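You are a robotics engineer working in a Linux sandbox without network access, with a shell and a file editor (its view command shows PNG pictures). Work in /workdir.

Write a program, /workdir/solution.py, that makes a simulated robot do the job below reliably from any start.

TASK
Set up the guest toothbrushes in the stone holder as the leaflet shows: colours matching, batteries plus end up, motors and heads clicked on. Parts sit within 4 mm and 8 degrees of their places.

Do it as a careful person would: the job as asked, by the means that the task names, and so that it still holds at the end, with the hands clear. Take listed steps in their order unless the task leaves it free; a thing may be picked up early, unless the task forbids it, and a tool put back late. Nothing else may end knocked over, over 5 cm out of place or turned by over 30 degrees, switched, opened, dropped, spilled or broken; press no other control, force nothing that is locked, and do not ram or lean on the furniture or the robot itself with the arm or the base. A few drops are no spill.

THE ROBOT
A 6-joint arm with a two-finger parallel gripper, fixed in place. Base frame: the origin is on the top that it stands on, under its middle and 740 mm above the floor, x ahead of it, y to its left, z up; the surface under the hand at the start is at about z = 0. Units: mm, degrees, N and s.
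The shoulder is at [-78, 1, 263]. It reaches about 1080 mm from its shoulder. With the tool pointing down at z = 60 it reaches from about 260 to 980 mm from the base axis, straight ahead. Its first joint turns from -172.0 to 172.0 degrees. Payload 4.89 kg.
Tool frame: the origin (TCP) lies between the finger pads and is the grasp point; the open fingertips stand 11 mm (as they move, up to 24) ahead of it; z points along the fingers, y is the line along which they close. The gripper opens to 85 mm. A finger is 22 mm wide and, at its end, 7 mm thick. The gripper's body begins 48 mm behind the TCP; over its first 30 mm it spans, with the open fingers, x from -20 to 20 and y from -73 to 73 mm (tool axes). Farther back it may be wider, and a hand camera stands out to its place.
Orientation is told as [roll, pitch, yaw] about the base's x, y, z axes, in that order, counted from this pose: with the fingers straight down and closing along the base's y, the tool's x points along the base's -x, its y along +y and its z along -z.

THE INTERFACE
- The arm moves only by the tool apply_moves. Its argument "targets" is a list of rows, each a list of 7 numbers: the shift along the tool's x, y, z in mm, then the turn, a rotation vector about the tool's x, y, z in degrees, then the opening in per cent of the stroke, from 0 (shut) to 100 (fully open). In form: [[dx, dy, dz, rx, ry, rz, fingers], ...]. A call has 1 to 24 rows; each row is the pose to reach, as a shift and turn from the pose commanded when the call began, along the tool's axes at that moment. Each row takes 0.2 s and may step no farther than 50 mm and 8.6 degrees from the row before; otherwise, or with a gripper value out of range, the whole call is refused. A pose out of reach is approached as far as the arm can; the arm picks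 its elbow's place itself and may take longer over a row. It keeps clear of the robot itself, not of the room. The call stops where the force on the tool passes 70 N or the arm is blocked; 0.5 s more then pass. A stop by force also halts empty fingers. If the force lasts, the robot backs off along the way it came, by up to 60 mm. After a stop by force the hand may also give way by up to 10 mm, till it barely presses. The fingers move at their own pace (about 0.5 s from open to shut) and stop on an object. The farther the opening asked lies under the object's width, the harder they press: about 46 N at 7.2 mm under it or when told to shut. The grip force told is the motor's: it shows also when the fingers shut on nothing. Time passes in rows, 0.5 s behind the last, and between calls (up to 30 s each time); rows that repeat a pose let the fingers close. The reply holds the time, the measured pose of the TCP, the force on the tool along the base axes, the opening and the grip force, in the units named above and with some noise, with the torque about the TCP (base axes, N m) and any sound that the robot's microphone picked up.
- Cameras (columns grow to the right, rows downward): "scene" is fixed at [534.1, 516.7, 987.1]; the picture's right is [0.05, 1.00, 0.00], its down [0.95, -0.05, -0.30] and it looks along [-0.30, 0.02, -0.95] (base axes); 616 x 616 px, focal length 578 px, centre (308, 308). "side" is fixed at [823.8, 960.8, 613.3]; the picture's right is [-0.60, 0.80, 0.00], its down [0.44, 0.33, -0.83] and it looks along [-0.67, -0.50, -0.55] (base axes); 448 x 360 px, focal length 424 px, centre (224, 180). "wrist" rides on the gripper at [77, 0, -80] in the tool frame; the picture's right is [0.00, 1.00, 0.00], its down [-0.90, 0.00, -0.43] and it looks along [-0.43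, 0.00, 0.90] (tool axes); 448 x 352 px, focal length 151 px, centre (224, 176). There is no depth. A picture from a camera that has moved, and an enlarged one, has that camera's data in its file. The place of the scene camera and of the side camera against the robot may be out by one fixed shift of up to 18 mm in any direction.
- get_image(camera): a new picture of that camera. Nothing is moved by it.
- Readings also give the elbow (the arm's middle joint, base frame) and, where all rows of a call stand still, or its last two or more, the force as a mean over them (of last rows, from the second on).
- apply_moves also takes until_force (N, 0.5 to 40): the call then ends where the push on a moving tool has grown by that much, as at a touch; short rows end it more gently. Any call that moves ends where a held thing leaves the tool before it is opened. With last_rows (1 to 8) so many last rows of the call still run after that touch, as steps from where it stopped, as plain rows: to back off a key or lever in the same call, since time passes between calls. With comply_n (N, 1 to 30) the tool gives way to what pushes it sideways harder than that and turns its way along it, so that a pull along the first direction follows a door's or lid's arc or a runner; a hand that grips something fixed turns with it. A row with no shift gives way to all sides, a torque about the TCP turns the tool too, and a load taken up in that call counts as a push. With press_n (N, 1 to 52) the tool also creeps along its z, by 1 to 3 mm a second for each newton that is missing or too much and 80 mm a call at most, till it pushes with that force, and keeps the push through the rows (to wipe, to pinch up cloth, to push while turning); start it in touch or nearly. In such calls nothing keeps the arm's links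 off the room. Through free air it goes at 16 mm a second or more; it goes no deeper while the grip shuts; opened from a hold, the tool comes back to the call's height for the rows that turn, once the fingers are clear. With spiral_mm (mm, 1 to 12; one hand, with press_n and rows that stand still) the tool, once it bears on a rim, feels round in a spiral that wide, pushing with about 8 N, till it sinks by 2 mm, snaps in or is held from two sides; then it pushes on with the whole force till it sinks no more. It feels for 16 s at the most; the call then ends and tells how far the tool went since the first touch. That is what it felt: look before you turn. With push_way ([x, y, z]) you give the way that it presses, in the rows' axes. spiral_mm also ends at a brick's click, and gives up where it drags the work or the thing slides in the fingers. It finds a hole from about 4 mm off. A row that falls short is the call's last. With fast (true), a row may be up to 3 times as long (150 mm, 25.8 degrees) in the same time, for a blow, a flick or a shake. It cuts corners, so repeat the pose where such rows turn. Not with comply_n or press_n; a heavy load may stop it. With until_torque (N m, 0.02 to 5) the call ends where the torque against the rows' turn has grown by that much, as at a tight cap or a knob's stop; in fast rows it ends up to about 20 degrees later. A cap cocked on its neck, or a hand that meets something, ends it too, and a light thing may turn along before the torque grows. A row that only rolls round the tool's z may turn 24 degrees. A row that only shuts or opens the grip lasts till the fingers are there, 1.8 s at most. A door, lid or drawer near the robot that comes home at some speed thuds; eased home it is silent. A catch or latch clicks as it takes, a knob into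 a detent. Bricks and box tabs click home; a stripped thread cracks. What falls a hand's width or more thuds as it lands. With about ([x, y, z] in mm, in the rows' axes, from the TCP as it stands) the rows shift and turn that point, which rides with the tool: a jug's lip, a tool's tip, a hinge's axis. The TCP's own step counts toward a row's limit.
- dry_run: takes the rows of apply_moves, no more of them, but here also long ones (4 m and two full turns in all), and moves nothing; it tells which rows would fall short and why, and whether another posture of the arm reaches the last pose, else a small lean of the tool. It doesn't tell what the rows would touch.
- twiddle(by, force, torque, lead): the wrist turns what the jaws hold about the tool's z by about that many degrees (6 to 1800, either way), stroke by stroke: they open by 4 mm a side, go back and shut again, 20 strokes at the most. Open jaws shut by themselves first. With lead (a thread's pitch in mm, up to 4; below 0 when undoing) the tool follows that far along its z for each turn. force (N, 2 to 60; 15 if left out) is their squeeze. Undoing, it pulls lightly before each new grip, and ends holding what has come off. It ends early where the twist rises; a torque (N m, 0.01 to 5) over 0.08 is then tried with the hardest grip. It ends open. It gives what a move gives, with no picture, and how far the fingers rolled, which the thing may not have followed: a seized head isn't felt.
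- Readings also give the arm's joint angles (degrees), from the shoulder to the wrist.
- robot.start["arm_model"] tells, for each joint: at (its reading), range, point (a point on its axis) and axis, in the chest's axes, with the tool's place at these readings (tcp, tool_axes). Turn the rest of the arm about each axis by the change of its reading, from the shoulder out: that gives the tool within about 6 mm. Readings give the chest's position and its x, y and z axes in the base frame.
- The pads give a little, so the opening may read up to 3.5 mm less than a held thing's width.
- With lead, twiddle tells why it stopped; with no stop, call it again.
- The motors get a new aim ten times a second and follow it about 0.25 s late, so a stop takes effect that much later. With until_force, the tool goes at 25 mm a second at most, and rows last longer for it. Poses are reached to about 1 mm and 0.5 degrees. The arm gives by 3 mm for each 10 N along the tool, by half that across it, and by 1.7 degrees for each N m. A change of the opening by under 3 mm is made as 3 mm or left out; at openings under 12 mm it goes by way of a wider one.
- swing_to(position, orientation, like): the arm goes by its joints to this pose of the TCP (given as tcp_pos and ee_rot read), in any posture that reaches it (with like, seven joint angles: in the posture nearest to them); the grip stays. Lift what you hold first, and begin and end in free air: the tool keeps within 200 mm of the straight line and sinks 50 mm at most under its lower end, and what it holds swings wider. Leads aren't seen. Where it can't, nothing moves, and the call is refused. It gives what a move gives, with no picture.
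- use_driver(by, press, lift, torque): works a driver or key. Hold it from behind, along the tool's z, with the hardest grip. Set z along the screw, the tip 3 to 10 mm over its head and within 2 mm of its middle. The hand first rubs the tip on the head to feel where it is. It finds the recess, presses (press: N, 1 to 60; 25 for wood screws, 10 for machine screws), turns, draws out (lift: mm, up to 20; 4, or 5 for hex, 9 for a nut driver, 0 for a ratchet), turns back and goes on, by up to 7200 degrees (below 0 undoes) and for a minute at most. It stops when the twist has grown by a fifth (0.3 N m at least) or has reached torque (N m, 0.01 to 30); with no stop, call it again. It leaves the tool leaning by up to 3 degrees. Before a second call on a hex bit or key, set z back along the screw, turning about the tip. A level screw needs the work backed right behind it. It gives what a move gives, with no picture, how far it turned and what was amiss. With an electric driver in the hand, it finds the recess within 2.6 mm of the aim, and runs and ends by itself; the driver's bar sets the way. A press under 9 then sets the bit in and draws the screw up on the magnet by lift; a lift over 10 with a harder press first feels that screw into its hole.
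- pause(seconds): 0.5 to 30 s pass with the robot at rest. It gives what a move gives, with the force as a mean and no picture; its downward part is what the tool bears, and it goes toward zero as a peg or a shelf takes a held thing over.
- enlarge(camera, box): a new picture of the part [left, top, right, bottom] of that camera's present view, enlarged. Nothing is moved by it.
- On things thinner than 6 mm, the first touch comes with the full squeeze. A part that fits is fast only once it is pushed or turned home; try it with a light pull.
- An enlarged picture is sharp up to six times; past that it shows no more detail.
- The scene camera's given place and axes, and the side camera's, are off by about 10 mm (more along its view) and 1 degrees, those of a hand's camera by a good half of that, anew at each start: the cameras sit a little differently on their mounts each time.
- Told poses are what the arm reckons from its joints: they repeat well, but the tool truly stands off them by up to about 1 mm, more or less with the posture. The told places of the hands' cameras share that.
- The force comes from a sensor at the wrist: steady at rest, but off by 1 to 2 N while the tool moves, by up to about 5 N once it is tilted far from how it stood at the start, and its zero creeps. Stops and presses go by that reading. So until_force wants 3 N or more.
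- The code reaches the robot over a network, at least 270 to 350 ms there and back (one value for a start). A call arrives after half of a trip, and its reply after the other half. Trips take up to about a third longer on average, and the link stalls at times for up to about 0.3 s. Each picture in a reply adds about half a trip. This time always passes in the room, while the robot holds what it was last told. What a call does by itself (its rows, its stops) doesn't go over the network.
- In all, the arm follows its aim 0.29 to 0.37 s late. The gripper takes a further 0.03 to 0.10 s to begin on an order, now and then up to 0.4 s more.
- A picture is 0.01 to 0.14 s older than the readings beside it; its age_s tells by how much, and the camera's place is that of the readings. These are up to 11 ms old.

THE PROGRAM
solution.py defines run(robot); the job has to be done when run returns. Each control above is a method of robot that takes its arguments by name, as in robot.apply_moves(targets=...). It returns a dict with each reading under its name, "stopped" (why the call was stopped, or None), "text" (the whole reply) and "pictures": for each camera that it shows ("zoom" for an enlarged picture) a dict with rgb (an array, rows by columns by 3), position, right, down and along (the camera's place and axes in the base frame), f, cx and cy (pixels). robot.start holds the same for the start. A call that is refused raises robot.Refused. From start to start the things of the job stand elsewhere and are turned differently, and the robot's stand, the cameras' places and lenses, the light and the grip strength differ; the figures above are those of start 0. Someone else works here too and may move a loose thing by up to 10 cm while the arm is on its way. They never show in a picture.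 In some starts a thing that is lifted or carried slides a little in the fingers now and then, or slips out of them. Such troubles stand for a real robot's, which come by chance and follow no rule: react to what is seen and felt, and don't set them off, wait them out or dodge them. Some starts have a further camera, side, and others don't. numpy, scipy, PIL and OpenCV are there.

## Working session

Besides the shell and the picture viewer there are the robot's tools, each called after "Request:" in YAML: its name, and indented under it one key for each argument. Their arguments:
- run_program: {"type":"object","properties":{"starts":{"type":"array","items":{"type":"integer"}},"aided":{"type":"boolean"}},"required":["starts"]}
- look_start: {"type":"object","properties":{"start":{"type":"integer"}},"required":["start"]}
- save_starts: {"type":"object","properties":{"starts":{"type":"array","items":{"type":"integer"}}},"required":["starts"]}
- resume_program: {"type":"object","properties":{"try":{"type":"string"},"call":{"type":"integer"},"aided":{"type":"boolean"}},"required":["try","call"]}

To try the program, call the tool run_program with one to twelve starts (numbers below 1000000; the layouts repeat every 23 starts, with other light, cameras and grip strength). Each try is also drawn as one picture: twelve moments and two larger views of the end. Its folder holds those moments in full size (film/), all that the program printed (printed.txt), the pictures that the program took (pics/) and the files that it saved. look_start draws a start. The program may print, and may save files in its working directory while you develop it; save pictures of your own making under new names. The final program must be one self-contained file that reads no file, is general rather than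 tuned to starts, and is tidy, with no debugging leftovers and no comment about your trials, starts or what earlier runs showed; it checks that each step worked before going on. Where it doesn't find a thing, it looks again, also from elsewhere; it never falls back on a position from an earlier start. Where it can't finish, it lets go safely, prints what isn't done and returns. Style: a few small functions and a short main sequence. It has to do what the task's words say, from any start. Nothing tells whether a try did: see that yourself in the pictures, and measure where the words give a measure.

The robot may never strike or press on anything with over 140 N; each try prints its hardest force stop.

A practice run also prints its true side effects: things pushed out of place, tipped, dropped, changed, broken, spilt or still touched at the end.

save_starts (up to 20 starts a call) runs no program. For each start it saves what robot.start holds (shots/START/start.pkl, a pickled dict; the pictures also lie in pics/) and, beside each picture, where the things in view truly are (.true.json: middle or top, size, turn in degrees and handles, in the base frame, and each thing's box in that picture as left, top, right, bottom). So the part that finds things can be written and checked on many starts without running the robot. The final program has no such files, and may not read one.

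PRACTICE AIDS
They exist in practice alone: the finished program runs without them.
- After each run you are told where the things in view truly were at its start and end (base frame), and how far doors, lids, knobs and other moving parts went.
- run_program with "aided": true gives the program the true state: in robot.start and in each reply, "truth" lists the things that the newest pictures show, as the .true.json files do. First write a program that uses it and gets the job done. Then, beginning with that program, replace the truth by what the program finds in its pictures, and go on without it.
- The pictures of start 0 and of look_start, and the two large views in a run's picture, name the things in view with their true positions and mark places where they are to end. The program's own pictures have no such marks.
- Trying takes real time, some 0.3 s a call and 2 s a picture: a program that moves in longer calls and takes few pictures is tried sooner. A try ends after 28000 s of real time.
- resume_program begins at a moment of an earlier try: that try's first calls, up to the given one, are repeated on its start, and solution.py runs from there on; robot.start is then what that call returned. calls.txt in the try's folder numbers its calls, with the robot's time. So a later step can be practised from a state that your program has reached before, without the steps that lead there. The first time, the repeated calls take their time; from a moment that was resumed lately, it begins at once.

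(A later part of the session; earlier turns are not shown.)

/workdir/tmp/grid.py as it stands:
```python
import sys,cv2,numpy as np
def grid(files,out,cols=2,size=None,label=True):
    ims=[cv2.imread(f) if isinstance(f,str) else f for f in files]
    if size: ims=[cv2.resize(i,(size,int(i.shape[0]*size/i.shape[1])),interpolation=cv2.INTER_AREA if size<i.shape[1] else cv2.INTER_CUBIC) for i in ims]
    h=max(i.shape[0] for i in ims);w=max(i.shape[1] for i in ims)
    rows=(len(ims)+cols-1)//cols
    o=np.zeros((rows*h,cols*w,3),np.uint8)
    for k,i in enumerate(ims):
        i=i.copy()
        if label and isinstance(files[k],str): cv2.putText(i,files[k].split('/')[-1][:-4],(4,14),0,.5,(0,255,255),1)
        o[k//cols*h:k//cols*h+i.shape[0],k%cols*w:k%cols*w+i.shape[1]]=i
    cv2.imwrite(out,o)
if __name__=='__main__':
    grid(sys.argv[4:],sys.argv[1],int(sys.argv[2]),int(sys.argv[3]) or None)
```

```bash
cd /workdir && cat src/d_arm.py src/e_eye.py
```

```text
# ------------------------------------------------------------------------------------- the arm

SHOULDER = np.array([60., 0., 263.])  # where the first two axes cross
UPPER_ARM, FOREARM, SIDESTEP, WRIST, HAND = 425, 392, 134, 100, 242
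JOINT_RANGE = np.array([[-165, -20, 8, -60, 20, -172], [165, 105, 160, 268, 160, 172]])
STROKE = 85
OVERHEAD = 112  # clears every loose thing, wherever it has been put


def joints(T):
    """The joint angles for tool poses, with the elbow up and the wrist turned outward."""
    x, z = T[..., :3, 0], T[..., :3, 2]
    centre = T[..., :3, 3] - HAND * z - SHOULDER
    aside = np.arcsin(np.minimum(SIDESTEP / norm(centre[..., :2], axis=-1), 1))
    q1 = np.arctan2(centre[..., 1], centre[..., 0]) - aside
    ahead = np.stack([np.cos(q1), np.sin(q1), 0 * q1], -1)
    left = np.cross(UP, ahead)
    link = unit(np.cross(z, left))
    out, high = dot(centre - WRIST * link, ahead), dot(centre - WRIST * link, UP)
    stretch = (out ** 2 + high ** 2 - UPPER_ARM ** 2 - FOREARM ** 2) / (2 * UPPER_ARM * FOREARM)
    q3 = np.arccos(np.clip(stretch, -1, 1))
    q2 = np.arctan2(out, high) - np.arctan2(FOREARM * np.sin(q3), UPPER_ARM + FOREARM * np.cos(q3))
    q4 = q2 + q3 + np.arctan2(dot(link, UP), dot(link, ahead))
    q6 = np.arctan2(dot(x, np.cross(link, z)), -dot(x, link))
    return np.degrees(np.stack([q1, q2, q3, q4, np.radians(angle(z, left)), q6], -1))


def skeleton(q):
    """The tool's poses for joint angles, and the places of the elbow and the three wrist joints."""
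    q1, q2, q3, q4, q5, q6 = np.moveaxis(np.radians(q), -1, 0)[..., None]
    ahead = np.cos(q1) * [1, 0, 0] + np.sin(q1) * [0, 1, 0]
    left = np.cross(UP, ahead)
    upper, fore, link = (np.sin(a) * ahead + np.cos(a) * UP
                         for a in (q2, q2 + q3, q2 + q3 - q4 + np.pi / 2))
    links = [SHOULDER + UPPER_ARM * upper, FOREARM * fore, SIDESTEP * left, WRIST * link]
    places = np.cumsum(links, axis=0)
    z = np.cos(q5) * left + np.sin(q5) * np.cross(left, link)
    x = np.sin(q6) * np.cross(link, z) - np.cos(q6) * link
    T = pose(places[3] + HAND * z)
    T[..., :3, :3] = np.stack([x, np.cross(z, x), z], -1)
    return T, places


def slack(T):
    """How far tool poses are inside what the arm can do without meeting itself or its mast."""
    q = joints(T)
    wrist = skeleton(q)[1][1] - SHOULDER
    wrist[..., 2] = np.maximum(wrist[..., 2], 0)
    to_ends = np.minimum(q - JOINT_RANGE[0], JOINT_RANGE[1] - q).min(-1)
    to_mast = q[..., 1] + 15 - .27 * np.maximum(q[..., 0] - 60, 0)
    return np.min([to_ends, to_mast, (norm(wrist, axis=-1) - 170) / 4], axis=0)


def tips(width):
    """How far the fingertips stand ahead of the TCP."""
    return np.sqrt(57.5 ** 2 - (width / 2 - 5.7) ** 2) - 33


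def beads(a, b, radius):
    """A row of balls (x, y, z, radius)."""
    count = int(norm(np.subtract(b, a)) / radius / 1.3) + 2
    return np.c_[np.linspace(a, b, count), np.full(count, radius)]


def hand_balls(width):
    """Balls that fill the gripper and its camera, in the tool's frame."""
    y, tip = width / 2, tips(width)
    quarter = np.vstack([beads((7.5, y + 3.5, tip - 3.5), (7.5, y + 3.5, tip - 36), 4),
                         beads((4, y + 7, tip - 14), (4, y + 7, tip - 36), 7),
                         beads((3, y + 16, tip - 47), (3, 58, -70), 14),
                         beads((10, y + 6, tip - 52), (10, 14, -74), 10)])
    return np.vstack([quarter * (a, b, 1, 1) for a, b in product((1, -1), repeat=2)] + [
        beads((0, -52, -86), (0, 52, -86), 22), beads((0, 0, -108), (0, 0, -200), 43),
        beads((-41, -5, -94), (-41, -5, -110), 18), beads((-41, 5, -94), (-41, 5, -110), 18),
        beads((50, 0, -112), (84, 0, -96), 24)])


def arm_balls(T, balls):
    """The given balls of the tool and those of the arm's links, in the base frame."""
    places = skeleton(joints(T))[1]
    upper_arm = SHOULDER + places[2] - places[1], places[0] + places[2] - places[1]
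    links = np.concatenate([np.linspace(a, b, 4)[1:] for a, b in (upper_arm, *zip(places, places[1:]))])
    centres = np.concatenate([put(T, balls[:, :3]), np.moveaxis(links, 0, -2)], axis=-2)
    return centres, np.r_[balls[:, 3], np.full(len(links), 62)]


def lowest(T, balls):
    centres, radii = arm_balls(T, balls)
    return (centres[..., 2] - radii).min(-1)


def clearance(T, balls, things):
    centres, radii = arm_balls(T, balls)
    gaps = [(thing.gap(centres, radii + 20) - radii).min(-1) for thing in things]
    return np.minimum(np.min(gaps, axis=0), 20)


def paced(path, step):
    """Poses along a path, at most one row's shift and turn apart."""
    moves = inv(path[:-1]) @ path[1:]
    shifts, turns = moves[:, :3, 3], turn_of(moves)
    efforts = np.maximum(norm(shifts, axis=1) / step, norm(turns, axis=1) / 7) + 1e-6
    stops = np.linspace(0, efforts.sum(), int(efforts.sum()) + 2)[1:]
    along = np.interp(stops, np.r_[0, np.cumsum(efforts)], np.arange(len(path)))
    leg = np.minimum(np.int32(along), len(moves) - 1)
    share = (along - leg)[:, None]
    return path[leg] @ pose(share * shifts[leg], share * turns[leg])


class Arm:
    """Moves the robot and keeps its latest readings."""

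    def __init__(self, robot, table):
        self.robot, self.table, self.opening = robot, table, STROKE
        self.held, self.in_hand, self.clicked = None, None, False
        self.note(robot.start)

    def note(self, reply):
        turn = Rotation.from_euler('xyz', reply['ee_rot'], degrees=True).as_rotvec(degrees=True)
        self.pose = pose(reply['tcp_pos'], turn) @ DOWN
        self.flipped = reply['joint angles'][5] < 0
        self.width, self.push = reply['gripper_width'], reply['contact_force'][2]
        self.clicked |= any(sound in str(reply.get('heard')) for sound in ('snap', 'click'))
        if self.held:
            self.held.pose = self.pose @ self.in_hand
            if self.width < self.opening + .8:
                self.held.lose()
                self.held = None
                raise Trouble('it slipped out of the fingers')
        return reply['stopped']

    def balls(self):
        """Balls that fill the gripper and what it holds."""
        if not self.held:
            return hand_balls(self.opening)
        radius = self.held.size[:2].max() / 2
        ends = put(self.in_hand, np.outer((radius, self.held.size[2] - radius), UP))
        return np.vstack([hand_balls(self.width), beads(*ends, radius)])

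    def move(self, *path, step=40, **options):
        """Goes straight from pose to pose; tells why it stopped, if it did."""
        path = paced(np.array([self.pose, *path]), step)
        for first in range(0, len(path), 20):
            steps = inv(self.pose) @ path[first:first + 20]
            fingers = np.full(len(steps), 100 * self.opening / STROKE)
            rows = np.c_[steps[:, :3, 3], turn_of(steps), fingers]
            stopped = self.note(self.robot.apply_moves(targets=rows.tolist(), **options))
            if stopped:
                return stopped

    def lift(self, by, **options):
        return self.move(raised(self.pose, by), **options)

    def hold_still(self, rows, **options):
        still = [[0] * 6 + [100 * self.opening / STROKE]] * rows
        self.note(self.robot.apply_moves(targets=still, **options))

    def jaws(self, opening):
        self.opening = float(np.clip(opening, 0, STROKE))
        self.hold_still(2)

    def settle(self, goal):
        """Comes exactly to a pose; a short last step is the most accurate."""
        for _ in range(3):
            self.move(raised(goal, 2.5))
            self.move(goal)
            if norm((self.pose - goal)[:2, 3]) < .3:
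                break

    def route(self, start, goal):
        """A way by the joints, raised over whatever is in it; None if the arm can't follow it."""
        line, balls = skeleton(np.linspace(joints(start), joints(goal), 40))[0], self.balls()
        lifts = np.maximum(OVERHEAD - lowest(line, balls), 0) + np.arange(0, 300, 20)[:, None]
        clear = clearance(raised(line, lifts), balls, self.table.known(self.held)) > 12
        needed = np.where(clear, lifts, 1000).min(0)
        apart = norm(line[:, None, :2, 3] - line[:, :2, 3], axis=-1)
        path = raised(line, (needed - .7 * np.maximum(apart - 20, 0)).max(1))
        return path if slack(path).min() > -2 else None

    def travel(self, goal):
        """Goes up, over and down to a pose."""
        legs = [self.route(self.pose, goal)]
        if legs[0] is None:
            q = (joints(self.pose) + joints(goal)) / 2
            halfway = skeleton([q[0], 15, 90, 105, 90, q[5]])[0]
            legs = [self.route(self.pose, halfway), self.route(halfway, goal)]
        if any(leg is None for leg in legs):
            raise Trouble('there is no clear way')
        path = np.vstack(legs)
        for stretch in (path[:1], path[1:], goal[None]):
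            if abs(stretch[-1] - self.pose).max() > 1 or len(stretch) > 1:
                stopped = self.move(*stretch)
                if stopped or norm((self.pose - stretch[-1])[:3, 3]) > 8:
                    raise Trouble(f'the arm fell short ({stopped})')

    def swing(self, goal):
        """Goes by the joints, into the posture that joints() assumes."""
        turn = Rotation.from_matrix((goal @ DOWN)[:3, :3]).as_euler('xyz', degrees=True)
        self.note(self.robot.swing_to(position=goal[:3, 3].tolist(), orientation=turn.tolist(),
                                      like=np.insert(joints(goal), 2, 0).tolist()))


# ------------------------------------------------------------------------------------- looking

FLAT = (10, 10, 0, 0, 0, 10)        # the play of a thing that rests on a level top
FREE = (5, 5, 5, 8, 8, 8)
GOOD_FIT, FAIR_FIT = .58, .42       # shares of edges: to know a thing, and to know it again
SURVEY_HEIGHT = 390
TABLE_TINT = (.72, .59, .51)        # against the holder's stone


class Eye:
    """Finds and measures things with the hand's camera."""

    def __init__(self, robot, arm, table):
        self.robot, self.arm, self.table = robot, arm, table
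        self.mount, self.stone, self.random = pose(), None, np.random.default_rng(0)
        scene = self.view_of(robot.start['pictures']['scene'])
        self.middle = scene.on_level(scene.centre, 0)
        self.whole = self.view_of(robot.start['pictures']['wrist'])
        self.lens = inv(arm.pose) @ self.whole.told

    def view_of(self, picture):
        balls, stone = self.arm.balls(), self.stone
        balls = balls[norm(balls[:, :3] - (84, 0, -96), axis=1) > 45]
        balls[:, :3] = put(self.arm.pose, balls[:, :3])
        if stone is None:
            stone = np.median(picture['rgb'][:200], axis=(0, 1)) / TABLE_TINT
        return View(picture, self.mount, stone, self.table.known(), balls)

    def picture(self):
        return self.view_of(self.robot.get_image(camera='wrist')['pictures']['wrist'])

    def enlarge(self, centre, share):
        half = self.whole.size / 2 * np.clip(share, 1 / 6, 1)
        centre = np.clip(centre, half, self.whole.size - half)
        frame = np.int32(np.round([*(centre - half), *(centre + half)])).tolist()
        return self.view_of(self.robot.enlarge(camera='wrist', box=frame)['pictures']['zoom'])

    def zoom(self, points):
        """An enlarged picture that takes in the points."""
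        self.whole.pose = self.arm.pose @ self.lens @ self.mount
        pixels = np.clip(self.whole.pixels(points), 0, self.whole.size)
        return self.enlarge((pixels.min(0) + pixels.max(0)) / 2,
                            max(np.ptp(pixels, axis=0) / self.whole.size))

    def vantages(self, centre):
        """Takes the camera to places high around a point, one after the other."""
        bearing = np.degrees(np.arctan2(*(centre - SHOULDER)[1::-1]))
        above = pose((*centre[:2], SURVEY_HEIGHT), UP * (bearing + 5))
        poses = above @ spins(4) @ pose((-90, 0, 0)) @ DOWN
        poses = poses[np.argsort(joints(poses)[:, 5] * -np.sign(joints(self.arm.pose)[5]))]
        usable = (slack(poses) > 0) & (clearance(poses, self.arm.balls(), self.table.known()) > 15)
        for T in poses[usable]:
            self.arm.travel(T)
            yield T

    def face(self, point, thing, earlier=(), distance=200, steep=35):
        """Takes the camera to where it sees a point well, from another side than earlier views."""
        count, draw, balls = 1500, self.random.uniform, self.arm.balls()
        turns = pose(turn=self.random.normal(0, (15, 15, 0), (count, 3))) @ spins(count) @ DOWN
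        rays = unit(draw((-.5, -.5, 1), (.5, -.05, 1), (count, 3))) * draw(1, 2, (count, 1))
        poses = pose(point) @ turns @ pose(-put(self.lens, rays * distance))
        cameras, others = put(poses, self.lens[:3, 3]), self.table.known(thing, self.arm.held)
        cost = (abs(joints(poses) - joints(self.arm.pose)).max(1) / 8 + norm(rays, axis=1) * 25
                + abs(angle(cameras - point, UP) - steep) / 2 + np.maximum(10 - slack(poses), 0)
                + 40 * covered(point, cameras, others)
                + sum(np.maximum(65 - angle(cameras - point, view.place - point), 0) for view in earlier))
        usable = (slack(poses) > 2) & (lowest(poses, balls) > OVERHEAD)
        poses = poses[usable][np.argsort(cost[usable])]
        for T in poses[clearance(poses, balls, self.table.known(self.arm.held)) > 15][:20]:
            if self.arm.route(self.arm.pose, T) is not None:
                self.arm.travel(T)
                return self.arm.hold_still(1)
        raise Trouble(f'there is no place from which to see the {thing.name}')

    def recognise(self, view, thing, unusual):
        """Searches a view for a thing, and makes sure of it in an enlarged picture."""
        attitudes, tried = thing.attitudes(self.table.rests(thing, unusual)), []
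        for score, guess in search(view, thing, attitudes):
            centre = put(guess, thing.middle)
            if (score < .25 or len(tried) == 2 or any(norm(centre - c) < thing.size.max() for c in tried)
                    or not self.table.allows(thing, guess) or not view.shows(centre[None], thing)[0]):
                continue
            tried.append(centre)
            close = self.zoom(centre + FACETS * (thing.size.max() / 2 + 20))
            fits = [fit([close], thing, T, (10, 10, 1, 2, 2, 10), reach=thing.size.max() / 14)
                    for _, T in search(close, thing, attitudes)[:8] if self.table.allows(thing, T)]
            T, quality = max(fits, key=lambda f: f[1], default=(None, 0))
            if quality > GOOD_FIT and close.shows(put(T, thing.corners), thing).mean() > .5:
                return self.table.enter(thing, T)

    def sweep(self, place):
        """Views of the table: round a place first, if one is given, then all over, from many sides."""
        views = []
        for _ in range(0 if place is None else 2):
            self.face(place * (1, 1, 0) + 40 * UP, self.table.holder, views, distance=330, steep=25)
            views.append(self.zoom(place * (1, 1, 0) + circle(20, 170)))
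            yield views[-1]
        outward = unit((self.middle - SHOULDER) * (1, 1, 0))
        for shift in (0, 170, -100):
            for _ in self.vantages(self.middle + shift * outward):
                for share in product((.5, .2, .8), (.42, .2)):
                    yield self.enlarge(self.whole.size * share, .41)

    def find(self, things):
        """Looks till all of the things are known."""
        for number, view in enumerate(self.sweep(things[0].last_place)):
            for thing in things:
                if thing.pose is None:
                    self.recognise(view, thing, thing.last_place is not None or number >= 24)
            if all(thing.pose is not None for thing in things):
                return
        raise Missing(', '.join(thing.name for thing in things if thing.pose is None))

    def calibrate(self, views):
        """Corrects the camera's mounting and its colours by the views of the holder."""
        holder = self.table.holder
        for reach in (12, 2):
            holder.pose, quality = fit(views, holder, holder.pose, FLAT, reach=reach,
                                       mount_play=(5, 5, 5, .6, .6, .6))
        self.mount = inv(views[0].told) @ views[0].pose
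        stone = put(holder.pose, box(range(-100, 50, 10), (-30, 30), (38,)))[None]
        self.stone = np.median([sample(view.rgb, view.pixels(stone)) for view in views], axis=(0, 1, 2))
        return quality

    def find_leaflet(self, views):
        leaflet, best = self.table.leaflet, 15
        for view in views:
            view.pose = view.told @ self.mount
        guesses = [fit([view], leaflet, T, FLAT, reach=12)
                   for view in views for T in leaflet_guesses(view, leaflet)]
        for guess in (T for T, quality in guesses if quality > .3):
            T, quality = fit(views, leaflet, guess, FLAT, reach=12)
            evidence = quality ** 2 * sum(len(outline(view, leaflet, T)[0]) for view in views)
            if quality > .35 and evidence > best:
                leaflet.pose, best = T, evidence

    def get_bearings(self):
        """Finds the holder and the leaflet from above, and calibrates the camera on the holder."""
        holder = self.table.holder
        for shift in circle(0, 60, count=3) * [[0], [1], [1]]:
            holder.pose, wide, close = None, [], []
            for _ in self.vantages(self.middle + shift):
                wide.append(self.picture())
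                if holder.pose is None:
                    self.recognise(wide[-1], holder, False)
                if holder.pose is not None:
                    holder.pose = upright(holder.pose, 0)
                    close.append(self.zoom(holder.bounds(holder.pose, 20)))
                    self.calibrate(close)
            self.find_leaflet(wide)
            if holder.pose is not None and self.table.leaflet.pose is not None:
                for x in (-60, 0, -60, 0):
                    self.face(put(holder.pose, (x, 0, 40)), holder, close[4:], 170, 30)
                    close.append(self.zoom(put(holder.pose, box((-125, 125 + 2 * x), (-45, 45), (38,)))))
                if self.calibrate(close) > GOOD_FIT:
                    return
        raise Missing('holder or leaflet')

    def inspect(self, thing):
        """Measures a thing from several sides; tells whether it is where it was thought to be."""
        views, T, turned = [], thing.pose, thing.button is None
        while len(views) < 2 or not turned and len(views) < 5:
            top = put(T, thing.middle * (1, 1, 1.7 if T[2, 2] > .9 else 1))
            self.face(top, thing, views[-2:], max(190, thing.size.max()), 35 if turned else 50)
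            views.append(self.zoom(thing.bounds(T, 10)))
            T, quality = fit(views, thing, T, FREE if len(views) > 1 else (5, 5, 1, 2, 2, 8), reach=5)
            if quality < (FAIR_FIT if len(views) > 1 else .25):
                return False
            with_button = None if turned else turn_to_button(views, thing, T)
            if with_button is not None:
                T, turned = with_button, True
        T = fit(views, thing, T, FREE, reach=2)[0]
        thing.pose = upright(T, 0) if T[2, 2] > .999 and abs(T[2, 3]) < 2.5 else T
        return turned

    def locate(self, thing):
        """Makes sure of where a thing is, searching for it if need be."""
        for _ in range(3):
            if thing.pose is None:
                self.find([thing])
            if self.inspect(thing):
                return
            thing.lose()
        raise Trouble(f'the {thing.name} is not clearly seen')

    def review(self, place, *but):
        """Checks the things around a place; finds those that have gone, and tells if any had."""
        near = [thing for thing in self.table.loose if thing not in but and not thing.done
                and (thing.pose is None or norm((thing.centre - place)[:2]) < 180 + thing.size[0] / 2)]
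        shown = [thing.bounds(thing.pose, 10) for thing in near if thing.pose is not None]
        view = self.zoom(np.vstack(shown)) if shown else None
        gone = [thing for thing in near if thing.pose is None
                or view.shows(put(thing.pose, thing.corners), thing).mean() > .7
                and fit([view], thing, thing.pose, (1, 1, 0, 0, 0, 1), reach=2)[1] < .3]
        for thing in gone:
            self.locate(thing)
        return bool(gone)

    def track(self, thing):
        """Measures a thing once more from where the hand is; tells whether it is still there."""
        view = self.zoom(thing.bounds(thing.pose, 6))
        T, quality = fit([view], thing, thing.pose, (3, 3, 0, 0, 0, 2), reach=3)
        if quality > FAIR_FIT:
            thing.pose = T
        return quality > FAIR_FIT

    def measure_held(self):
        """Measures how the part sits in the fingers; tells how far its foot has shifted."""
        arm, part = self.arm, self.arm.held
        view = self.zoom(part.bounds(part.pose, 8))
        view.balls = view.balls[:len(hand_balls(arm.width)) - 3]
        pads = arm.pose @ pose((0, 0, tips(arm.width) - 11))
        slides = [pads @ pose((0, 0, z), (0, tilt, 0)) @ inv(pads)
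                  for z, tilt in product((0, 6, 12), (0, -10, 10))]
        fits = [fit([view], part, slide @ part.pose, (3, .3, 3, .3, 5, 5), pads) for slide in slides]
        T, quality = max(fits, key=lambda f: f[1] + .03 * (f is fits[0]))
        if quality < FAIR_FIT:
            raise Trouble('it is not clearly seen in the fingers')
        shift, part.pose, arm.in_hand = norm((T - part.pose)[:3, 3]), T, inv(arm.pose) @ T
        return shift
```

```bash
cd /workdir && head -190 runs/015_start3/log.txt | cut -c1-200; cat tmp/showlog.py
```

```text
7|1 recognise holder (250.7 522.0 -1.3 | tilt 0.7 yaw 9.6) 0.84 err [-2.4  5.9 -1.3] yaw 10.0 tilt 0
32|12 bearings (253.7 515.8 0.0 | tilt 0.0 yaw 9.9) (-8.4 410.5 0.0 | tilt 0.0 yaw 93.0) [ 4.1  1.3 -0.1] [-0.5  0.1 -0.4] [158. 153. 149.] q0.86
36|14 recognise peg block (264.8 794.5 -0.7 | tilt 16.2 yaw 87.0) 0.63 
37|15 recognise teal handle None 0.12 
38|16 recognise orange handle (236.6 334.4 -0.1 | tilt 0.6 yaw -0.3) 0.92 err [ 0.8 -0.3 -0.1] yaw 131.0 tilt 0
39|17 recognise battery for the teal handle (177.3 618.4 -0.0 | tilt 0.2 yaw 0.7) 0.87 err [ 0.4 -0.5 -0.6] yaw 69.0 tilt 0
40|18 recognise battery for the orange handle (227.1 677.8 -0.1 | tilt 0.6 yaw -2.5) 0.86 err [ 0.3 -0.3 -0.7] yaw 148.0 tilt 0
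41|19 recognise teal motor (116.2 399.7 14.9 | tilt 91.1 yaw -39.3) 0.81 err [-0.3 -0.1  0. ] yaw -39.0 tilt 91
42|20 recognise orange motor (460.5 401.4 14.3 | tilt 90.0 yaw -122.3) 0.89 err [ 0.1 -0.4  0.2] yaw -121.0 tilt 91
43|21 recognise teal head (268.7 816.0 19.7 | tilt 0.4 yaw 86.0) 0.95 err [ 0.9 -0.  -1.1] yaw 85.0 tilt 0
44|22 recognise orange head None 0.36 
45|23 recognise cup None 0.6 
47|25 recognise orange head None 0.35 
49|27 recognise orange head (272.5 862.7 19.6 | tilt 0.5 yaw 87.2) 0.92 err [ 1.   0.3 -1.2] yaw 85.0 tilt 0
50|28 recognise cup None 0.22 
52|30 recognise cup None 0.17 
54|32 recognise teal handle (266.5 217.5 -0.1 | tilt 0.7 yaw -0.1) 0.94 err [ 0.7 -0.1 -0.1] yaw 5.0 tilt 0
56|34 recognise cup None 0 
61|37 recognise toothpaste (56.5 705.8 0.2 | tilt 0.1 yaw 39.0) 0.78 err [ 0.5 -0.3 -0.3] yaw -141.0 tilt 0
62|38 recognise cup (-8.7 824.4 -0.8 | tilt 0.1 yaw -4.1) 0.87 err [ 0.4  0.3 -1.3] yaw -65.0 tilt 0
69|40 inspect teal handle True (266.4 218.0 0.0 | tilt 0.0 yaw 3.6) q0.87 err [0.4 0.  0. ] yaw 5.0 tilt 0
70|41 PLAN teal handle h 47 lean 10 room 20.0 20.0 goal (165.1 500.4 8.0 | tilt 0.0 yaw 9.9)
74|42  track teal handle (266.2 218.1 0.0 | tilt 0.0 yaw 3.5) q0.84 err [0.2 0.1 0. ] yaw 5.0 tilt 0
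76|43  track teal handle (266.2 218.2 0.0 | tilt 0.0 yaw 3.5) q0.83 err [0.2 0.2 0. ] yaw 5.0 tilt 0
82|43  took 27.1 45.1 [-8.4  0.1 59.9] [ 10.   -0.1 -56.4]
87|45  track holder (253.3 516.3 0.0 | tilt 0.0 yaw 9.9) q0.81 err [0.3 0.3 0. ] yaw 10.0 tilt 0
88|46  held shift 1.5 [-9.  -0.1 61.2] [  9.7   0.1 -56.5] [74, 74, 52, 60, 41, 49, 39, 35, 32] err [-0.3  0.2 -1. ] yaw 11.0 tilt 0
95|46  stop stopped in row 13: the force on the tool changed by as much as was asked; the commanded po None [165.4, 502.0, 68.7] [0.6, -0.3, 0.8] 27.1
95|46  let go (165.0 500.9 6.8 | tilt 0.2 yaw 9.4) [0.6, -0.3, 0.8]
104|48 inspect teal handle True (164.6 500.1 7.4 | tilt 0.1 yaw 9.8) q0.90 err [-0.4  0.  -0.6] yaw 11.0 tilt 0
112|50 inspect orange handle True (236.8 334.9 0.0 | tilt 0.0 yaw -0.7) q0.80 err [ 0.8 -0.1  0. ] yaw 131.0 tilt 0
113|51 PLAN orange handle h 47 lean 0 room 19.8 20.0 goal (221.8 510.9 8.0 | tilt 0.0 yaw -5.1)
117|52  track orange handle (236.7 334.9 0.0 | tilt 0.0 yaw -0.8) q0.84 err [ 0.7 -0.1  0. ] yaw 131.0 tilt 0
119|53  track orange handle (237.0 334.9 0.0 | tilt 0.0 yaw -0.8) q0.81 err [ 1.  -0.1  0. ] yaw 131.0 tilt 0
127|53  took 27.1 36.9 [-0.2 -0.2 59.7] [  0.2   0.2 -57.3]
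132|55  track holder (253.6 515.7 0.0 | tilt 0.0 yaw 9.8) q0.93 err [ 0.6 -0.3  0. ] yaw 10.0 tilt 0
133|56  held shift 1.3 [-1.2  0.  60.4] [  0.2   0.  -57.3] [78, 78, 48, 52, 47, 45, 38, 39, 37] err [-0.3 -0.  -1.5] yaw 128.0 tilt 0
140|56  stop stopped in row 13: the force on the tool changed by as much as was asked; the commanded po None [222.8, 510.5, 67.5] [0.6, 0.4, 1.3] 27.1
140|56  let go (221.8 510.0 7.1 | tilt 0.3 yaw -5.4) [0.6, 0.4, 1.3]
149|58 inspect orange handle True (222.7 509.3 7.2 | tilt 0.3 yaw -5.7) q0.80 err [ 0.6 -0.6 -0.8] yaw 128.0 tilt 0
156|60 inspect battery for the teal handle True (177.0 618.3 0.0 | tilt 0.0 yaw 3.5) q0.81 err [-0.  -0.7 -0.6] yaw 69.0 tilt 0
157|61 PLAN battery for the teal handle h 45 lean 0 room 20.0 20.0 goal (164.6 500.0 38.0 | tilt 0.0 yaw 9.8)
162|62  track battery for the teal handle (176.9 618.4 0.0 | tilt 0.0 yaw 3.6) q0.83 err [-0.1 -0.6 -0.6] yaw 69.0 tilt 0
164|63  track battery for the teal handle (177.0 618.3 0.0 | tilt 0.0 yaw 3.5) q0.86 err [-0.  -0.7 -0.6] yaw 69.0 tilt 0
172|63  took 14.0 36.4 [-0.6  0.2 58.5] [  0.1  -0.2 -57.3]
177|65  track teal handle (164.9 499.7 7.4 | tilt 0.1 yaw 9.9) q0.83 err [-0.1 -0.3 -0.6] yaw 11.0 tilt 0
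178|66  held shift 1.2 [-0.5  1.  59.3] [ -0.2  -0.3 -57.3] [77, 65, 78, 76, 51, 51, 37, 43, 39] err [-0.9 -0.3 -1.9] yaw 75.0 tilt 0
185|66  stop stopped in row 15: the force on the tool changed by as much as was asked; the commanded po None [165.8, 499.4, 100.1] [0.3, 0.5, 1.7] 14.0
185|66  let go (164.9 499.1 40.8 | tilt 0.1 yaw 9.9) [0.3, 0.5, 1.7]
193|68 inspect battery for the teal handle True (165.8 500.4 37.8 | tilt 1.2 yaw 10.0) q0.77 err [ 0.4  0.2 -0.8] yaw 75.0 tilt 0
199|70 inspect battery for the orange handle True (227.2 677.2 0.0 | tilt 0.0 yaw 0.4) q0.79 err [ 0.2 -0.8 -0.6] yaw 148.0 tilt 0
207|73 inspect peg block False (264.8 794.5 -0.7 | tilt 16.2 yaw 87.0) q0.34 err [ 2.9  3.3 -1.4] yaw 85.0 tilt 0
211|75 recognise peg block (264.6 792.9 -1.1 | tilt 13.8 yaw 84.5) 0.8 err [ 2.4 -0.9 -1.6] yaw 85.0 tilt 0
217|77 inspect peg block False (264.6 792.9 -1.1 | tilt 13.8 yaw 84.5) q0.41 err [ 2.4 -0.9 -1.6] yaw 85.0 tilt 0
221|79 recognise peg block None 0.36 
225|81 recognise peg block (276.1 796.1 -0.2 | tilt 26.5 yaw 85.2) 0.64 err [ 3.   4.1 -1.9] yaw 85.0 tilt 0
233|83 inspect peg block True (271.7 794.2 -4.7 | tilt 28.2 yaw 84.7) q0.62 err [-1.8  1.9 -6.6] yaw 85.0 tilt 0
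233|83 review: moved
239|85 inspect battery for the orange handle True (226.8 677.6 0.0 | tilt 0.0 yaw -2.7) q0.86 err [-0.2 -0.4 -0.6] yaw 148.0 tilt 0
240|86 PLAN battery for the orange handle h 45 lean 0 room 20.0 19.0 goal (222.5 509.6 38.0 | tilt 0.0 yaw 9.8)
243|87  track battery for the orange handle (226.9 677.9 0.0 | tilt 0.0 yaw -2.7) q0.83 err [-0.1 -0.1 -0.6] yaw 148.0 tilt 0
245|88  track battery for the orange handle (226.8 678.0 0.0 | tilt 0.0 yaw -2.7) q0.85 err [-0.2  0.  -0.6] yaw 148.0 tilt 0
253|88  took 14.0 42.7 [-0.   0.1 58.1] [ -0.   -0.1 -57.3]
258|90  track orange handle (222.3 509.6 7.2 | tilt 0.3 yaw -5.8) q0.72 err [ 0.2 -0.2 -0.8] yaw 128.0 tilt 0
259|91  held shift 1.0 [-0.7  0.2 58.8] [ -0.2  -0.1 -57.3] [59, 44, 45, 59, 23, 36, 28, 31, 33] err [-0.6  1.2 -1.4] yaw 161.0 tilt 0
262|91  stop stopped in row 15: the force on the tool changed by as much as was asked; the commanded po None [222.3, 510.2, 100.4] [0.3, 0.5, 1.1] 14.0
262|91  let go (221.7 511.3 41.6 | tilt 0.4 yaw 9.6) [0.3, 0.5, 1.1]
271|93 inspect battery for the orange handle True (221.5 510.9 38.1 | tilt 1.6 yaw 8.2) q0.82 err [-0.2  0.3 -0.5] yaw 157.0 tilt 0
277|95 inspect teal motor True (116.0 399.7 14.8 | tilt 91.1 yaw -39.5) q0.88 err [ 0.   0.4 -0.1] yaw -39.0 tilt 91
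278|96 PLAN teal motor h 20 lean 40 room 20.0 20.0 goal (280.0 380.0 0.0 | tilt 0.0 yaw 180.0)
284|97  track teal motor (116.3 399.8 14.8 | tilt 91.1 yaw -39.2) q0.83 err [ 0.4  0.7 -0.1] yaw -39.0 tilt 91
286|98  track teal motor (116.4 399.8 14.8 | tilt 91.1 yaw -39.3) q0.85 err [ 0.5  0.7 -0.1] yaw -39.0 tilt 91
294|98  took 27.6 36.9 [13. -0. 36.] [-36.9   0.  -43.9]
300|100  held shift 0.8 [12.5  0.3 36.5] [-37.   -0.6 -43.8] [62, 64, 62, 54, 47, 52, 36, 32, 28] err [0.  1.3 0.5] yaw 177.0 tilt 1
302|100  stop stopped in row 6: the force on the tool changed by as much as was asked; the commanded pos None [266.0, 380.7, 36.3] [1.3, -0.5, 0.9] 27.6
302|100  let go (279.8 380.6 0.2 | tilt 0.4 yaw 179.8) [1.3, -0.5, 0.9]
312|102 inspect teal motor True (279.6 380.4 0.0 | tilt 0.0 yaw 179.9) q0.82 err [0.6 0.9 0. ] yaw 177.0 tilt 0
313|103 PLAN teal motor h 45 lean 0 room 20.0 19.9 goal (164.8 499.7 66.0 | tilt 0.0 yaw 9.8)
316|104  track teal motor (279.9 380.3 -0.0 | tilt 0.0 yaw 178.8) q0.82 err [0.9 0.7 0. ] yaw 177.0 tilt 0
318|105  track teal motor (280.1 380.3 -0.0 | tilt 0.0 yaw 178.3) q0.82 err [1.1 0.7 0. ] yaw 177.0 tilt 0
322|105  took 27.1 36.3 [ 0.3 -0.  57.8] [  0.1   0.  -57.3]
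327|106  track teal handle (164.7 500.1 7.4 | tilt 0.1 yaw 9.9) q0.73 err [-0.3  0.1 -0.6] yaw 11.0 tilt 0
328|107  held shift 0.6 [ 0.8  0.2 58.1] [ -0.1   0.3 -57.3] [68, 66, 68, 49, 31, 54, 41, 40, 47] err [-0.2 -0.6  0.1] yaw 10.0 tilt 0
331|107  stop stopped in row 8: the force on the tool changed by as much as was asked; the commanded pos None [164.3, 501.5, 125.0] [0.5, -0.5, 1.5] 27.1
337|107  stop None snap [165.0, 503.1, 122.9] [-0.7, -2.1, 31.8] 27.1
338|107  pressed True 9.8 (164.8 502.1 65.0 | tilt 0.6 yaw 9.8)
338|107  let go (164.8 502.1 65.0 | tilt 0.6 yaw 9.8) [0.4, 1.5, 9.8]
347|109 inspect teal motor True (165.7 500.6 66.4 | tilt 0.5 yaw 11.7) q0.70 err [ 0.4 -0.9  0.4] yaw 10.0 tilt 0
353|111 inspect orange motor True (460.1 401.2 14.5 | tilt 91.0 yaw -122.2) q0.86 err [ 0.5 -1.1 -0.3] yaw -121.0 tilt 91
354|112 PLAN orange motor h 20 lean 50 room 20.0 20.0 goal (380.0 380.0 0.0 | tilt 0.0 yaw 180.0)
361|113  track orange motor (460.3 401.2 14.5 | tilt 91.0 yaw -122.1) q0.94 err [ 0.8 -1.1 -0.3] yaw -121.0 tilt 91
363|114  track orange motor (460.2 401.3 14.5 | tilt 91.0 yaw -122.1) q0.94 err [ 0.7 -1.  -0.3] yaw -121.0 tilt 91
367|114  took 27.6 39.6 [15.1  0.  31.7] [-43.8  -0.  -36.9]
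372|115  held shift 1.0 [14.3  0.4 32.2] [-43.9  -0.5 -36.8] [62, 63, 56, 51, 55, 44, 33, 34, 23] err [0.6 1.5 0.7] yaw 177.0 tilt 1
374|115  stop stopped in row 6: the force on the tool changed by as much as was asked; the commanded pos None [365.1, 379.5, 32.1] [1.8, -0.6, 0.3] 27.6
374|115  let go (380.6 379.7 0.4 | tilt 0.2 yaw -179.8) [1.8, -0.6, 0.3]
384|117 inspect orange motor True (379.8 379.2 0.0 | tilt 0.0 yaw 175.3) q0.85 err [-0.2  0.6 -0. ] yaw 178.0 tilt 0
385|118 PLAN orange motor h 45 lean 0 room 20.0 13.5 goal (222.0 509.9 66.0 | tilt 0.0 yaw 9.8)
390|119  track orange motor (379.9 379.0 0.0 | tilt 0.0 yaw 176.0) q0.81 err [-0.   0.4 -0. ] yaw 178.0 tilt 0
392|120  track orange motor (380.0 379.1 0.0 | tilt 0.0 yaw 176.2) q0.79 err [ 0.1  0.5 -0. ] yaw 178.0 tilt 0
400|120  took 27.1 36.2 [-0.3  0.3 57.3] [  0.3  -0.4 -57.3]
405|121  track orange handle (222.1 509.9 7.2 | tilt 0.3 yaw -5.8) q0.65 err [-0.1 -0.9 -0.8] yaw 129.0 tilt 0
406|122  held shift 0.1 [-0.2  0.2 57.3] [  0.4   0.  -57.3] [66, 58, 69, 59, 43, 46, 40, 39, 36] err [-0.1 -0.7 -0.5] yaw 13.0 tilt 0
413|122  stop stopped in row 8: the force on the tool changed by as much as was asked; the commanded pos None [221.8, 510.7, 124.4] [0.8, -0.2, 2.0] 27.1
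417|122  stop None snap [222.1, 511.7, 122.9] [-0.3, -2.4, 21.6] 27.1
418|122  pressed True 7.5 (222.2 510.7 65.8 | tilt 0.5 yaw 10.0)
418|122  let go (222.2 510.7 65.8 | tilt 0.5 yaw 10.0) [-0.2, 0.5, 7.5]
427|124 inspect orange motor True (222.3 510.3 66.3 | tilt 0.3 yaw 7.1) q0.73 err [ 0.2 -1.2  0.3] yaw 9.0 tilt 0
434|126 inspect teal head True (268.4 816.0 19.7 | tilt 0.2 yaw 86.1) q0.85 err [ 0.7 -0.2 -1.1] yaw 85.0 tilt 0
435|127 PLAN teal head h 63 lean 0 room 14.8 20.0 goal (165.0 500.5 140.0 | tilt 0.0 yaw 9.8)
439|128  track teal head (267.9 815.9 19.7 | tilt 0.2 yaw 85.0) q0.81 err [ 0.2 -0.3 -1.1] yaw 85.0 tilt 0
441|129  track teal head (268.0 815.8 19.7 | tilt 0.2 yaw 85.5) q0.81 err [ 0.3 -0.4 -1.1] yaw 85.0 tilt 0
449|129  took 11.3 45.5 [ 0.2  0.3 77. ] [  0.1  -0.2 -57.3]
453|130  track teal motor (165.3 500.7 66.4 | tilt 0.5 yaw 11.0) q0.69 err [ 0.  -0.8  0.4] yaw 10.0 tilt 0
454|131  held shift 0.3 [ 0.3  0.1 76.8] [  0.3  -0.1 -57.3] [70, 71, 71, 57, 56, 50, 45, 47, 33] err [ 0.2 -0.8 -0.4] yaw 9.0 tilt 0
461|131  stop stopped in row 9: the force on the tool changed by as much as was asked; the commanded pos None [165.2, 502.5, 221.8] [0.0, -0.2, 0.8] 11.3
465|131  stop None snap [165.0, 502.2, 216.8] [0.1, -0.9, 12.1] 11.3
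466|131  pressed True 5.4 (165.4 502.1 140.1 | tilt 0.3 yaw 9.9)
466|131  let go (165.4 502.1 140.1 | tilt 0.3 yaw 9.9) [0.1, -0.9, 5.4]
475|133 inspect teal head True (165.0 501.1 140.2 | tilt 0.4 yaw 11.0) q0.85 err [ 0.2 -0.4 -0.7] yaw 11.0 tilt 0
482|135 inspect orange head True (272.5 861.6 19.7 | tilt 0.4 yaw 83.8) q0.88 err [ 0.7 -0.5 -1.2] yaw 85.0 tilt 0
483|136 PLAN orange head h 63 lean 0 room 20.0 20.0 goal (221.9 510.1 140.0 | tilt 0.0 yaw 9.8)
486|137  track orange head (272.4 861.5 19.7 | tilt 0.4 yaw 83.5) q0.78 err [ 0.6 -0.6 -1.2] yaw 85.0 tilt 0
488|138  track orange head (272.4 861.3 19.7 | tilt 0.4 yaw 84.8) q0.80 err [ 0.7 -0.7 -1.2] yaw 85.0 tilt 0
496|138  took 10.8 45.5 [-0.7  0.2 76.6] [  0.3  -0.2 -57.3]
500|139  track orange motor (222.2 510.7 66.3 | tilt 0.3 yaw 7.8) q0.69 err [ 0.1 -0.9  0.3] yaw 9.0 tilt 0
501|140  held shift 0.3 [-0.8  0.2 76.3] [  0.7  -0.1 -57.3] [62, 48, 65, 52, 48, 37, 49, 51, 32] err [-0.4 -0.2 -0.2] yaw 10.0 tilt 0
508|140  stop stopped in row 8: the force on the tool changed by as much as was asked; the commanded pos None [222.0, 511.3, 226.4] [0.5, 0.2, -0.5] 10.8
516|140  stop None snap [222.8, 512.2, 216.0] [-0.3, -0.6, 22.0] 10.8
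517|140  pressed True 7.2 (222.6 511.3 140.0 | tilt 0.4 yaw 9.9)
517|140  let go (222.6 511.3 140.0 | tilt 0.4 yaw 9.9) [0.4, 1.0, 7.2]
526|142 inspect orange head True (222.5 510.6 140.0 | tilt 0.4 yaw 9.4) q0.81 err [-0.3 -0.6 -0.8] yaw 10.0 tilt 0
532|144 inspect toothpaste True (56.4 705.6 0.0 | tilt 0.0 yaw 39.4) q0.78 err [ 0.4 -0.4 -0.5] yaw -141.0 tilt 0
533|145 PLAN toothpaste h 73 lean 20 room 20.0 20.0 goal (275.3 519.5 22.0 | tilt 0.0 yaw 9.8)
538|146  track toothpaste (56.6 705.4 0.0 | tilt 0.0 yaw 39.1) q0.61 err [ 0.6 -0.6 -0.5] yaw -141.0 tilt 0
540|147  track toothpaste (56.2 705.5 0.0 | tilt 0.0 yaw 38.9) q0.60 err [ 0.2 -0.5 -0.5] yaw -141.0 tilt 0
548|147  took 11.3 20.5 [24.9 -0.2 82. ] [-19.9   0.2 -53.7]
552|148  track holder (253.7 515.8 0.0 | tilt 0.0 yaw 9.8) q0.97 err [ 0.7 -0.2  0. ] yaw 10.0 tilt 0
553|149  held shift 15.1 [15.4 -1.6 93.7] [-15.3   1.1 -55.2] [54, 58, 34, 51, 59, 37, 47, 58, 36] err [-9.1 -1.9 -8.8] yaw -170.0 tilt 1
555|150  track holder (253.6 515.9 0.0 | tilt 0.0 yaw 9.8) q0.94 err [ 0.6 -0.1  0. ] yaw 10.0 tilt 0
556|151  held shift 1.4 [16.  -1.9 94.9] [-16.2   1.9 -54.9] [61, 52, 44, 64, 56, 40, 48, 55, 39] err [-9.  -1.3 -9.9] yaw -172.0 tilt 5
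563|151  stop stopped in row 9: the force on the tool changed by as much as was asked; the commanded pos None [287.2, 521.7, 123.6] [0.0, 0.4, 1.2] 11.3
563|151  let go (276.2 520.1 28.0 | tilt 0.3 yaw 9.7) [0.0, 0.4, 1.2]
569|152 inspect toothpaste False (276.2 520.1 28.0 | tilt 0.3 yaw 9.7) q0.23 err [ 40.  -11.1  25.5] yaw 90.0 tilt 86
573|154 recognise toothpaste (283.9 518.7 51.5 | tilt 89.9 yaw 165.2) 0.65 err [1.  0.1 0.6] yaw 90.0 tilt 86
581|156 inspect toothpaste True (283.0 518.0 47.2 | tilt 85.9 yaw 164.6) q0.69 err [ 0.4 -0.2 -0.4] yaw 90.0 tilt 86
582|157 PRINT The toothpaste: there is no room to grip it; trying again.
593|159 inspect toothpaste True (283.3 517.7 47.3 | tilt 86.0 yaw 164.8) q0.68 err [ 0.6 -0.6 -0.3] yaw 90.0 tilt 86
594|160 PRINT The toothpaste: there is no room to grip it; trying again.
603|162 inspect toothpaste True (283.1 518.0 47.3 | tilt 85.9 yaw 164.8) q0.69 err [ 0.4 -0.2 -0.3] yaw 90.0 tilt 86
604|163 PRINT The toothpaste: there is no room to grip it; trying again.
615|165 inspect toothpaste True (283.0 517.8 47.1 | tilt 85.2 yaw 164.2) q0.65 err [ 0.5 -0.   0.1] yaw 90.0 tilt 86
616|166 PRINT The toothpaste: there is no room to grip it; trying again.
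625|168 inspect toothpaste True (282.9 518.0 47.1 | tilt 85.8 yaw 164.6) q0.68 err [ 0.3 -0.2 -0.3] yaw 90.0 tilt 86
626|169 PRINT The toothpaste: there is no room to grip it; trying again.
635|171 inspect toothpaste True (282.9 517.8 47.4 | tilt 86.1 yaw 165.0) q0.67 err [ 0.1 -0.6 -0.3] yaw 90.0 tilt 86
636|172 PRINT The toothpaste: there is no room to grip it; trying again.
645|174 inspect toothpaste True (283.0 517.9 47.3 | tilt 86.0 yaw 164.7) q0.69 err [ 0.4 -0.4 -0.4] yaw 90.0 tilt 86
646|175 PRINT The toothpaste: there is no room to grip it; trying again.
657|177 inspect toothpaste True (283.1 517.7 47.3 | tilt 85.7 yaw 164.4) q0.70 err [ 0.5 -0.3 -0.1] yaw 90.0 tilt 86
658|178 PRINT The toothpaste: there is no room to grip it; trying again.
669|180 inspect toothpaste True (282.8 517.7 46.9 | tilt 85.5 yaw 164.2) q0.68 err [ 0.3 -0.2 -0.3] yaw 90.0 tilt 86
670|181 PRINT The toothpaste: there is no room to grip it; trying again.
681|183 inspect toothpaste True (282.8 517.8 47.0 | tilt 85.1 yaw 164.2) q0.65 err [ 0.3 -0.1  0.2] yaw 90.0 tilt 86
682|184 PRINT The toothpaste: there is no room to grip it; trying again.
693|186 inspect toothpaste True (282.9 517.8 46.8 | tilt 85.0 yaw 164.1) q0.65 err [ 0.5 -0.   0. ] yaw 90.0 tilt 86
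694|187 PRINT The toothpaste: there is no room to grip it; trying again.
704|189 inspect toothpaste True (283.1 517.7 47.4 | tilt 85.8 yaw 164.4) q0.69 err [ 0.5 -0.3 -0.1] yaw 90.0 tilt 86
705|190 PRINT The toothpaste: there is no room to grip it; trying again.
716|192 inspect toothpaste True (283.1 518.0 47.3 | tilt 85.4 yaw 164.4) q0.67 err [0.5 0.  0.2] yaw 90.0 tilt 86
717|193 PRINT The toothpaste: there is no room to grip it; trying again.
728|195 inspect toothpaste True (283.1 517.7 47.4 | tilt 85.9 yaw 164.5) q0.69 err [ 0.5 -0.4 -0.1] yaw 90.0 tilt 86
729|196 PRINT The toothpaste: there is no room to grip it; trying again.
740|198 inspect toothpaste True (281.3 518.5 48.2 | tilt 85.1 yaw 164.3) q0.67 err [-1.2  0.5  1.4] yaw 90.0 tilt 86
741|199 PRINT The toothpaste: there is no room to grip it; trying again.
749|201 inspect toothpaste True (282.4 516.2 51.5 | tilt 90.1 yaw 162.6) q0.57 err [ 0.1 -0.3  0.5] yaw 90.0 tilt 86
756|204 inspect peg block True (274.4 792.6 -0.7 | tilt 37.6 yaw 84.7) q0.66 err [-1.3  0.5 -4. ] yaw 85.0 tilt 0
756|204 review: moved
762|206 inspect toothpaste True (282.8 517.8 47.1 | tilt 85.7 yaw 164.3) q0.67 err [ 0.2 -0.1 -0.2] yaw 90.0 tilt 86
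763|207 PRINT The toothpaste: there is no room to grip it; trying again.
771|209 inspect toothpaste True (282.8 518.1 47.1 | tilt 85.5 yaw 164.4) q0.60 err [ 0.2  0.1 -0.1] yaw 90.0 tilt 86
772|210 PRINT The toothpaste: there is no room to grip it; trying again.
781|212 inspect toothpaste True (281.9 518.1 48.4 | tilt 92.5 yaw 163.6) q0.61 err [-0.6  0.8 -4.7] yaw 90.0 tilt 86
782|213 PRINT The toothpaste: there is no room to grip it; trying again.
792|215 inspect toothpaste True (281.9 518.0 48.3 | tilt 92.5 yaw 163.4) q0.58 err [-0.5  0.9 -4.9] yaw 90.0 tilt 86
793|216 PRINT The toothpaste: there is no room to grip it; trying again.
800|218 inspect toothpaste True (281.9 518.3 48.6 | tilt 92.6 yaw 163.9) q0.57 err [-0.7  0.7 -4.6] yaw 90.0 tilt 86
801|219 PRINT The toothpaste: there is no room to grip it; trying again.
809|221 inspect toothpaste True (281.7 518.0 48.6 | tilt 92.2 yaw 164.3) q0.61 err [-1.   0.1 -4.2] yaw 90.0 tilt 86
810|222 PRINT The toothpaste: there is no room to grip it; trying again.
import sys,pickle,cv2
sys.path.insert(0,'tmp')
from grid import grid
L=pickle.load(open(sys.argv[1]+'/log.pkl','rb'))[0]
idx=eval(sys.argv[2]); cols=int(sys.argv[3]); size=int(sys.argv[4]) if len(sys.argv)>4 else None
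ims=[]
for i in idx:
    im=cv2.imdecode(L[i]['rgb'],1)[:,:,::-1].copy(); cv2.putText(im,f"{i} {L[i]['tag']}",(4,14),0,.5,(0,255,255),1); ims.append(im)
grid(ims,'tmp/a.png',cols,size)
```

```bash
cd /workdir && python3 tmp/showlog.py runs/015_start3 "[143,144,146,147,149,151,152,155,14,73,75,77]" 4 400; cat dev/off.py; cat tmp/grid.py
```

```text
import pickle,glob,sys,time,os
sys.path.insert(0,'tmp')
from grid import grid
for f in ('a_geom','b_things','c_vision','d_arm'): exec(open(f'src/{f}.py').read())
np.set_printoptions(precision=2,suppress=True,linewidth=200)
def load(d):
    L,T=pickle.load(open(d+'/log.pkl','rb'))
    for l in L: l['rgb']=cv2.imdecode(l['rgb'],1)
    return L,T
nohide=lambda c,p,t: np.zeros(len(p),bool)
def draw(v,pairs,z=1.,text=''):
    im=cv2.resize(v.rgb[:,:,::-1],None,fx=z,fy=z,interpolation=cv2.INTER_CUBIC)
    for th,T in pairs:
        for u in (v.pixels(outline(v,th,T)[0])+.5)*z-.5: cv2.circle(im,(int(round(u[0])),int(round(u[1]))),0 if z>=1.5 else 1,(255,0,255),-1)
    cv2.putText(im,text,(4,18),0,.6,(0,255,255),2)
    return im
RUNS=sorted(glob.glob('runs/014_*'))
def models():
    H=holder_model(); P=part_models(H); return H,P,block_model(),leaflet_model()
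def mkview(l,mount,stone,things):
    b=np.zeros((0,4))
    if l['tag']!='scene':
        b=hand_balls(l['width']); b=b[b[:,0]<40]; b[:,:3]=put(l['tool'],b[:,:3])
    return View(l,mount,stone,things,b)
def world(d):
    """things at (roughly) their true poses"""
    L,T=load(d); mount,stone,HT=pickle.load(open('tmp/cal.pkl','rb'))[d]; H,P,B,F=models(); H.pose=HT; things=[H,B,F,*P,stand_model()]; free=list(P); views={}
    for t in T:
        c=np.array(t['centre'],float); n=t['name'].split()[-1]; R=pose(c*[1,1,0],[0,0,t['yaw']])
        if n=='block': B.pose=R
        elif n=='leaflet': F.pose=R@pose((0,-96,0))
        elif n!='holder':
            vs=[mkview(l,mount,stone,things) for l in L if l.get('aim') is not None and l['aim']['centre']==t['centre']]
            cand=[p for p in free if (p.name.startswith('batt') if n=='battery' else p.name.endswith(n) and not p.name.startswith('batt'))]
            h=sum(sample(np.dstack(v.hues),v.pixels(c+[[0,0,0],[0,0,-10]])[None])[0].sum(0) for v in vs)
            p=cand[0] if n=='battery' or h[hue_of('teal')]>h[hue_of('orange')] else cand[-1]; free.remove(p); views[p]=vs
            p.pose=R@pose((-45,0,14),(0,90,0)) if n=='motor' else R@pose((0,2.4,20)) if n=='head' else R
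    return L,things,views,mount,stone
import sys,cv2,numpy as np
def grid(files,out,cols=2,size=None,label=True):
    ims=[cv2.imread(f) if isinstance(f,str) else f for f in files]
    if size: ims=[cv2.resize(i,(size,int(i.shape[0]*size/i.shape[1])),interpolation=cv2.INTER_AREA if size<i.shape[1] else cv2.INTER_CUBIC) for i in ims]
    h=max(i.shape[0] for i in ims);w=max(i.shape[1] for i in ims)
    rows=(len(ims)+cols-1)//cols
    o=np.zeros((rows*h,cols*w,3),np.uint8)
    for k,i in enumerate(ims):
        i=i.copy()
        if label and isinstance(files[k],str): cv2.putText(i,files[k].split('/')[-1][:-4],(4,14),0,.5,(0,255,255),1)
        o[k//cols*h:k//cols*h+i.shape[0],k%cols*w:k%cols*w+i.shape[1]]=i
    cv2.imwrite(out,o)
if __name__=='__main__':
    grid(sys.argv[4:],sys.argv[1],int(sys.argv[2]),int(sys.argv[3]) or None)
```

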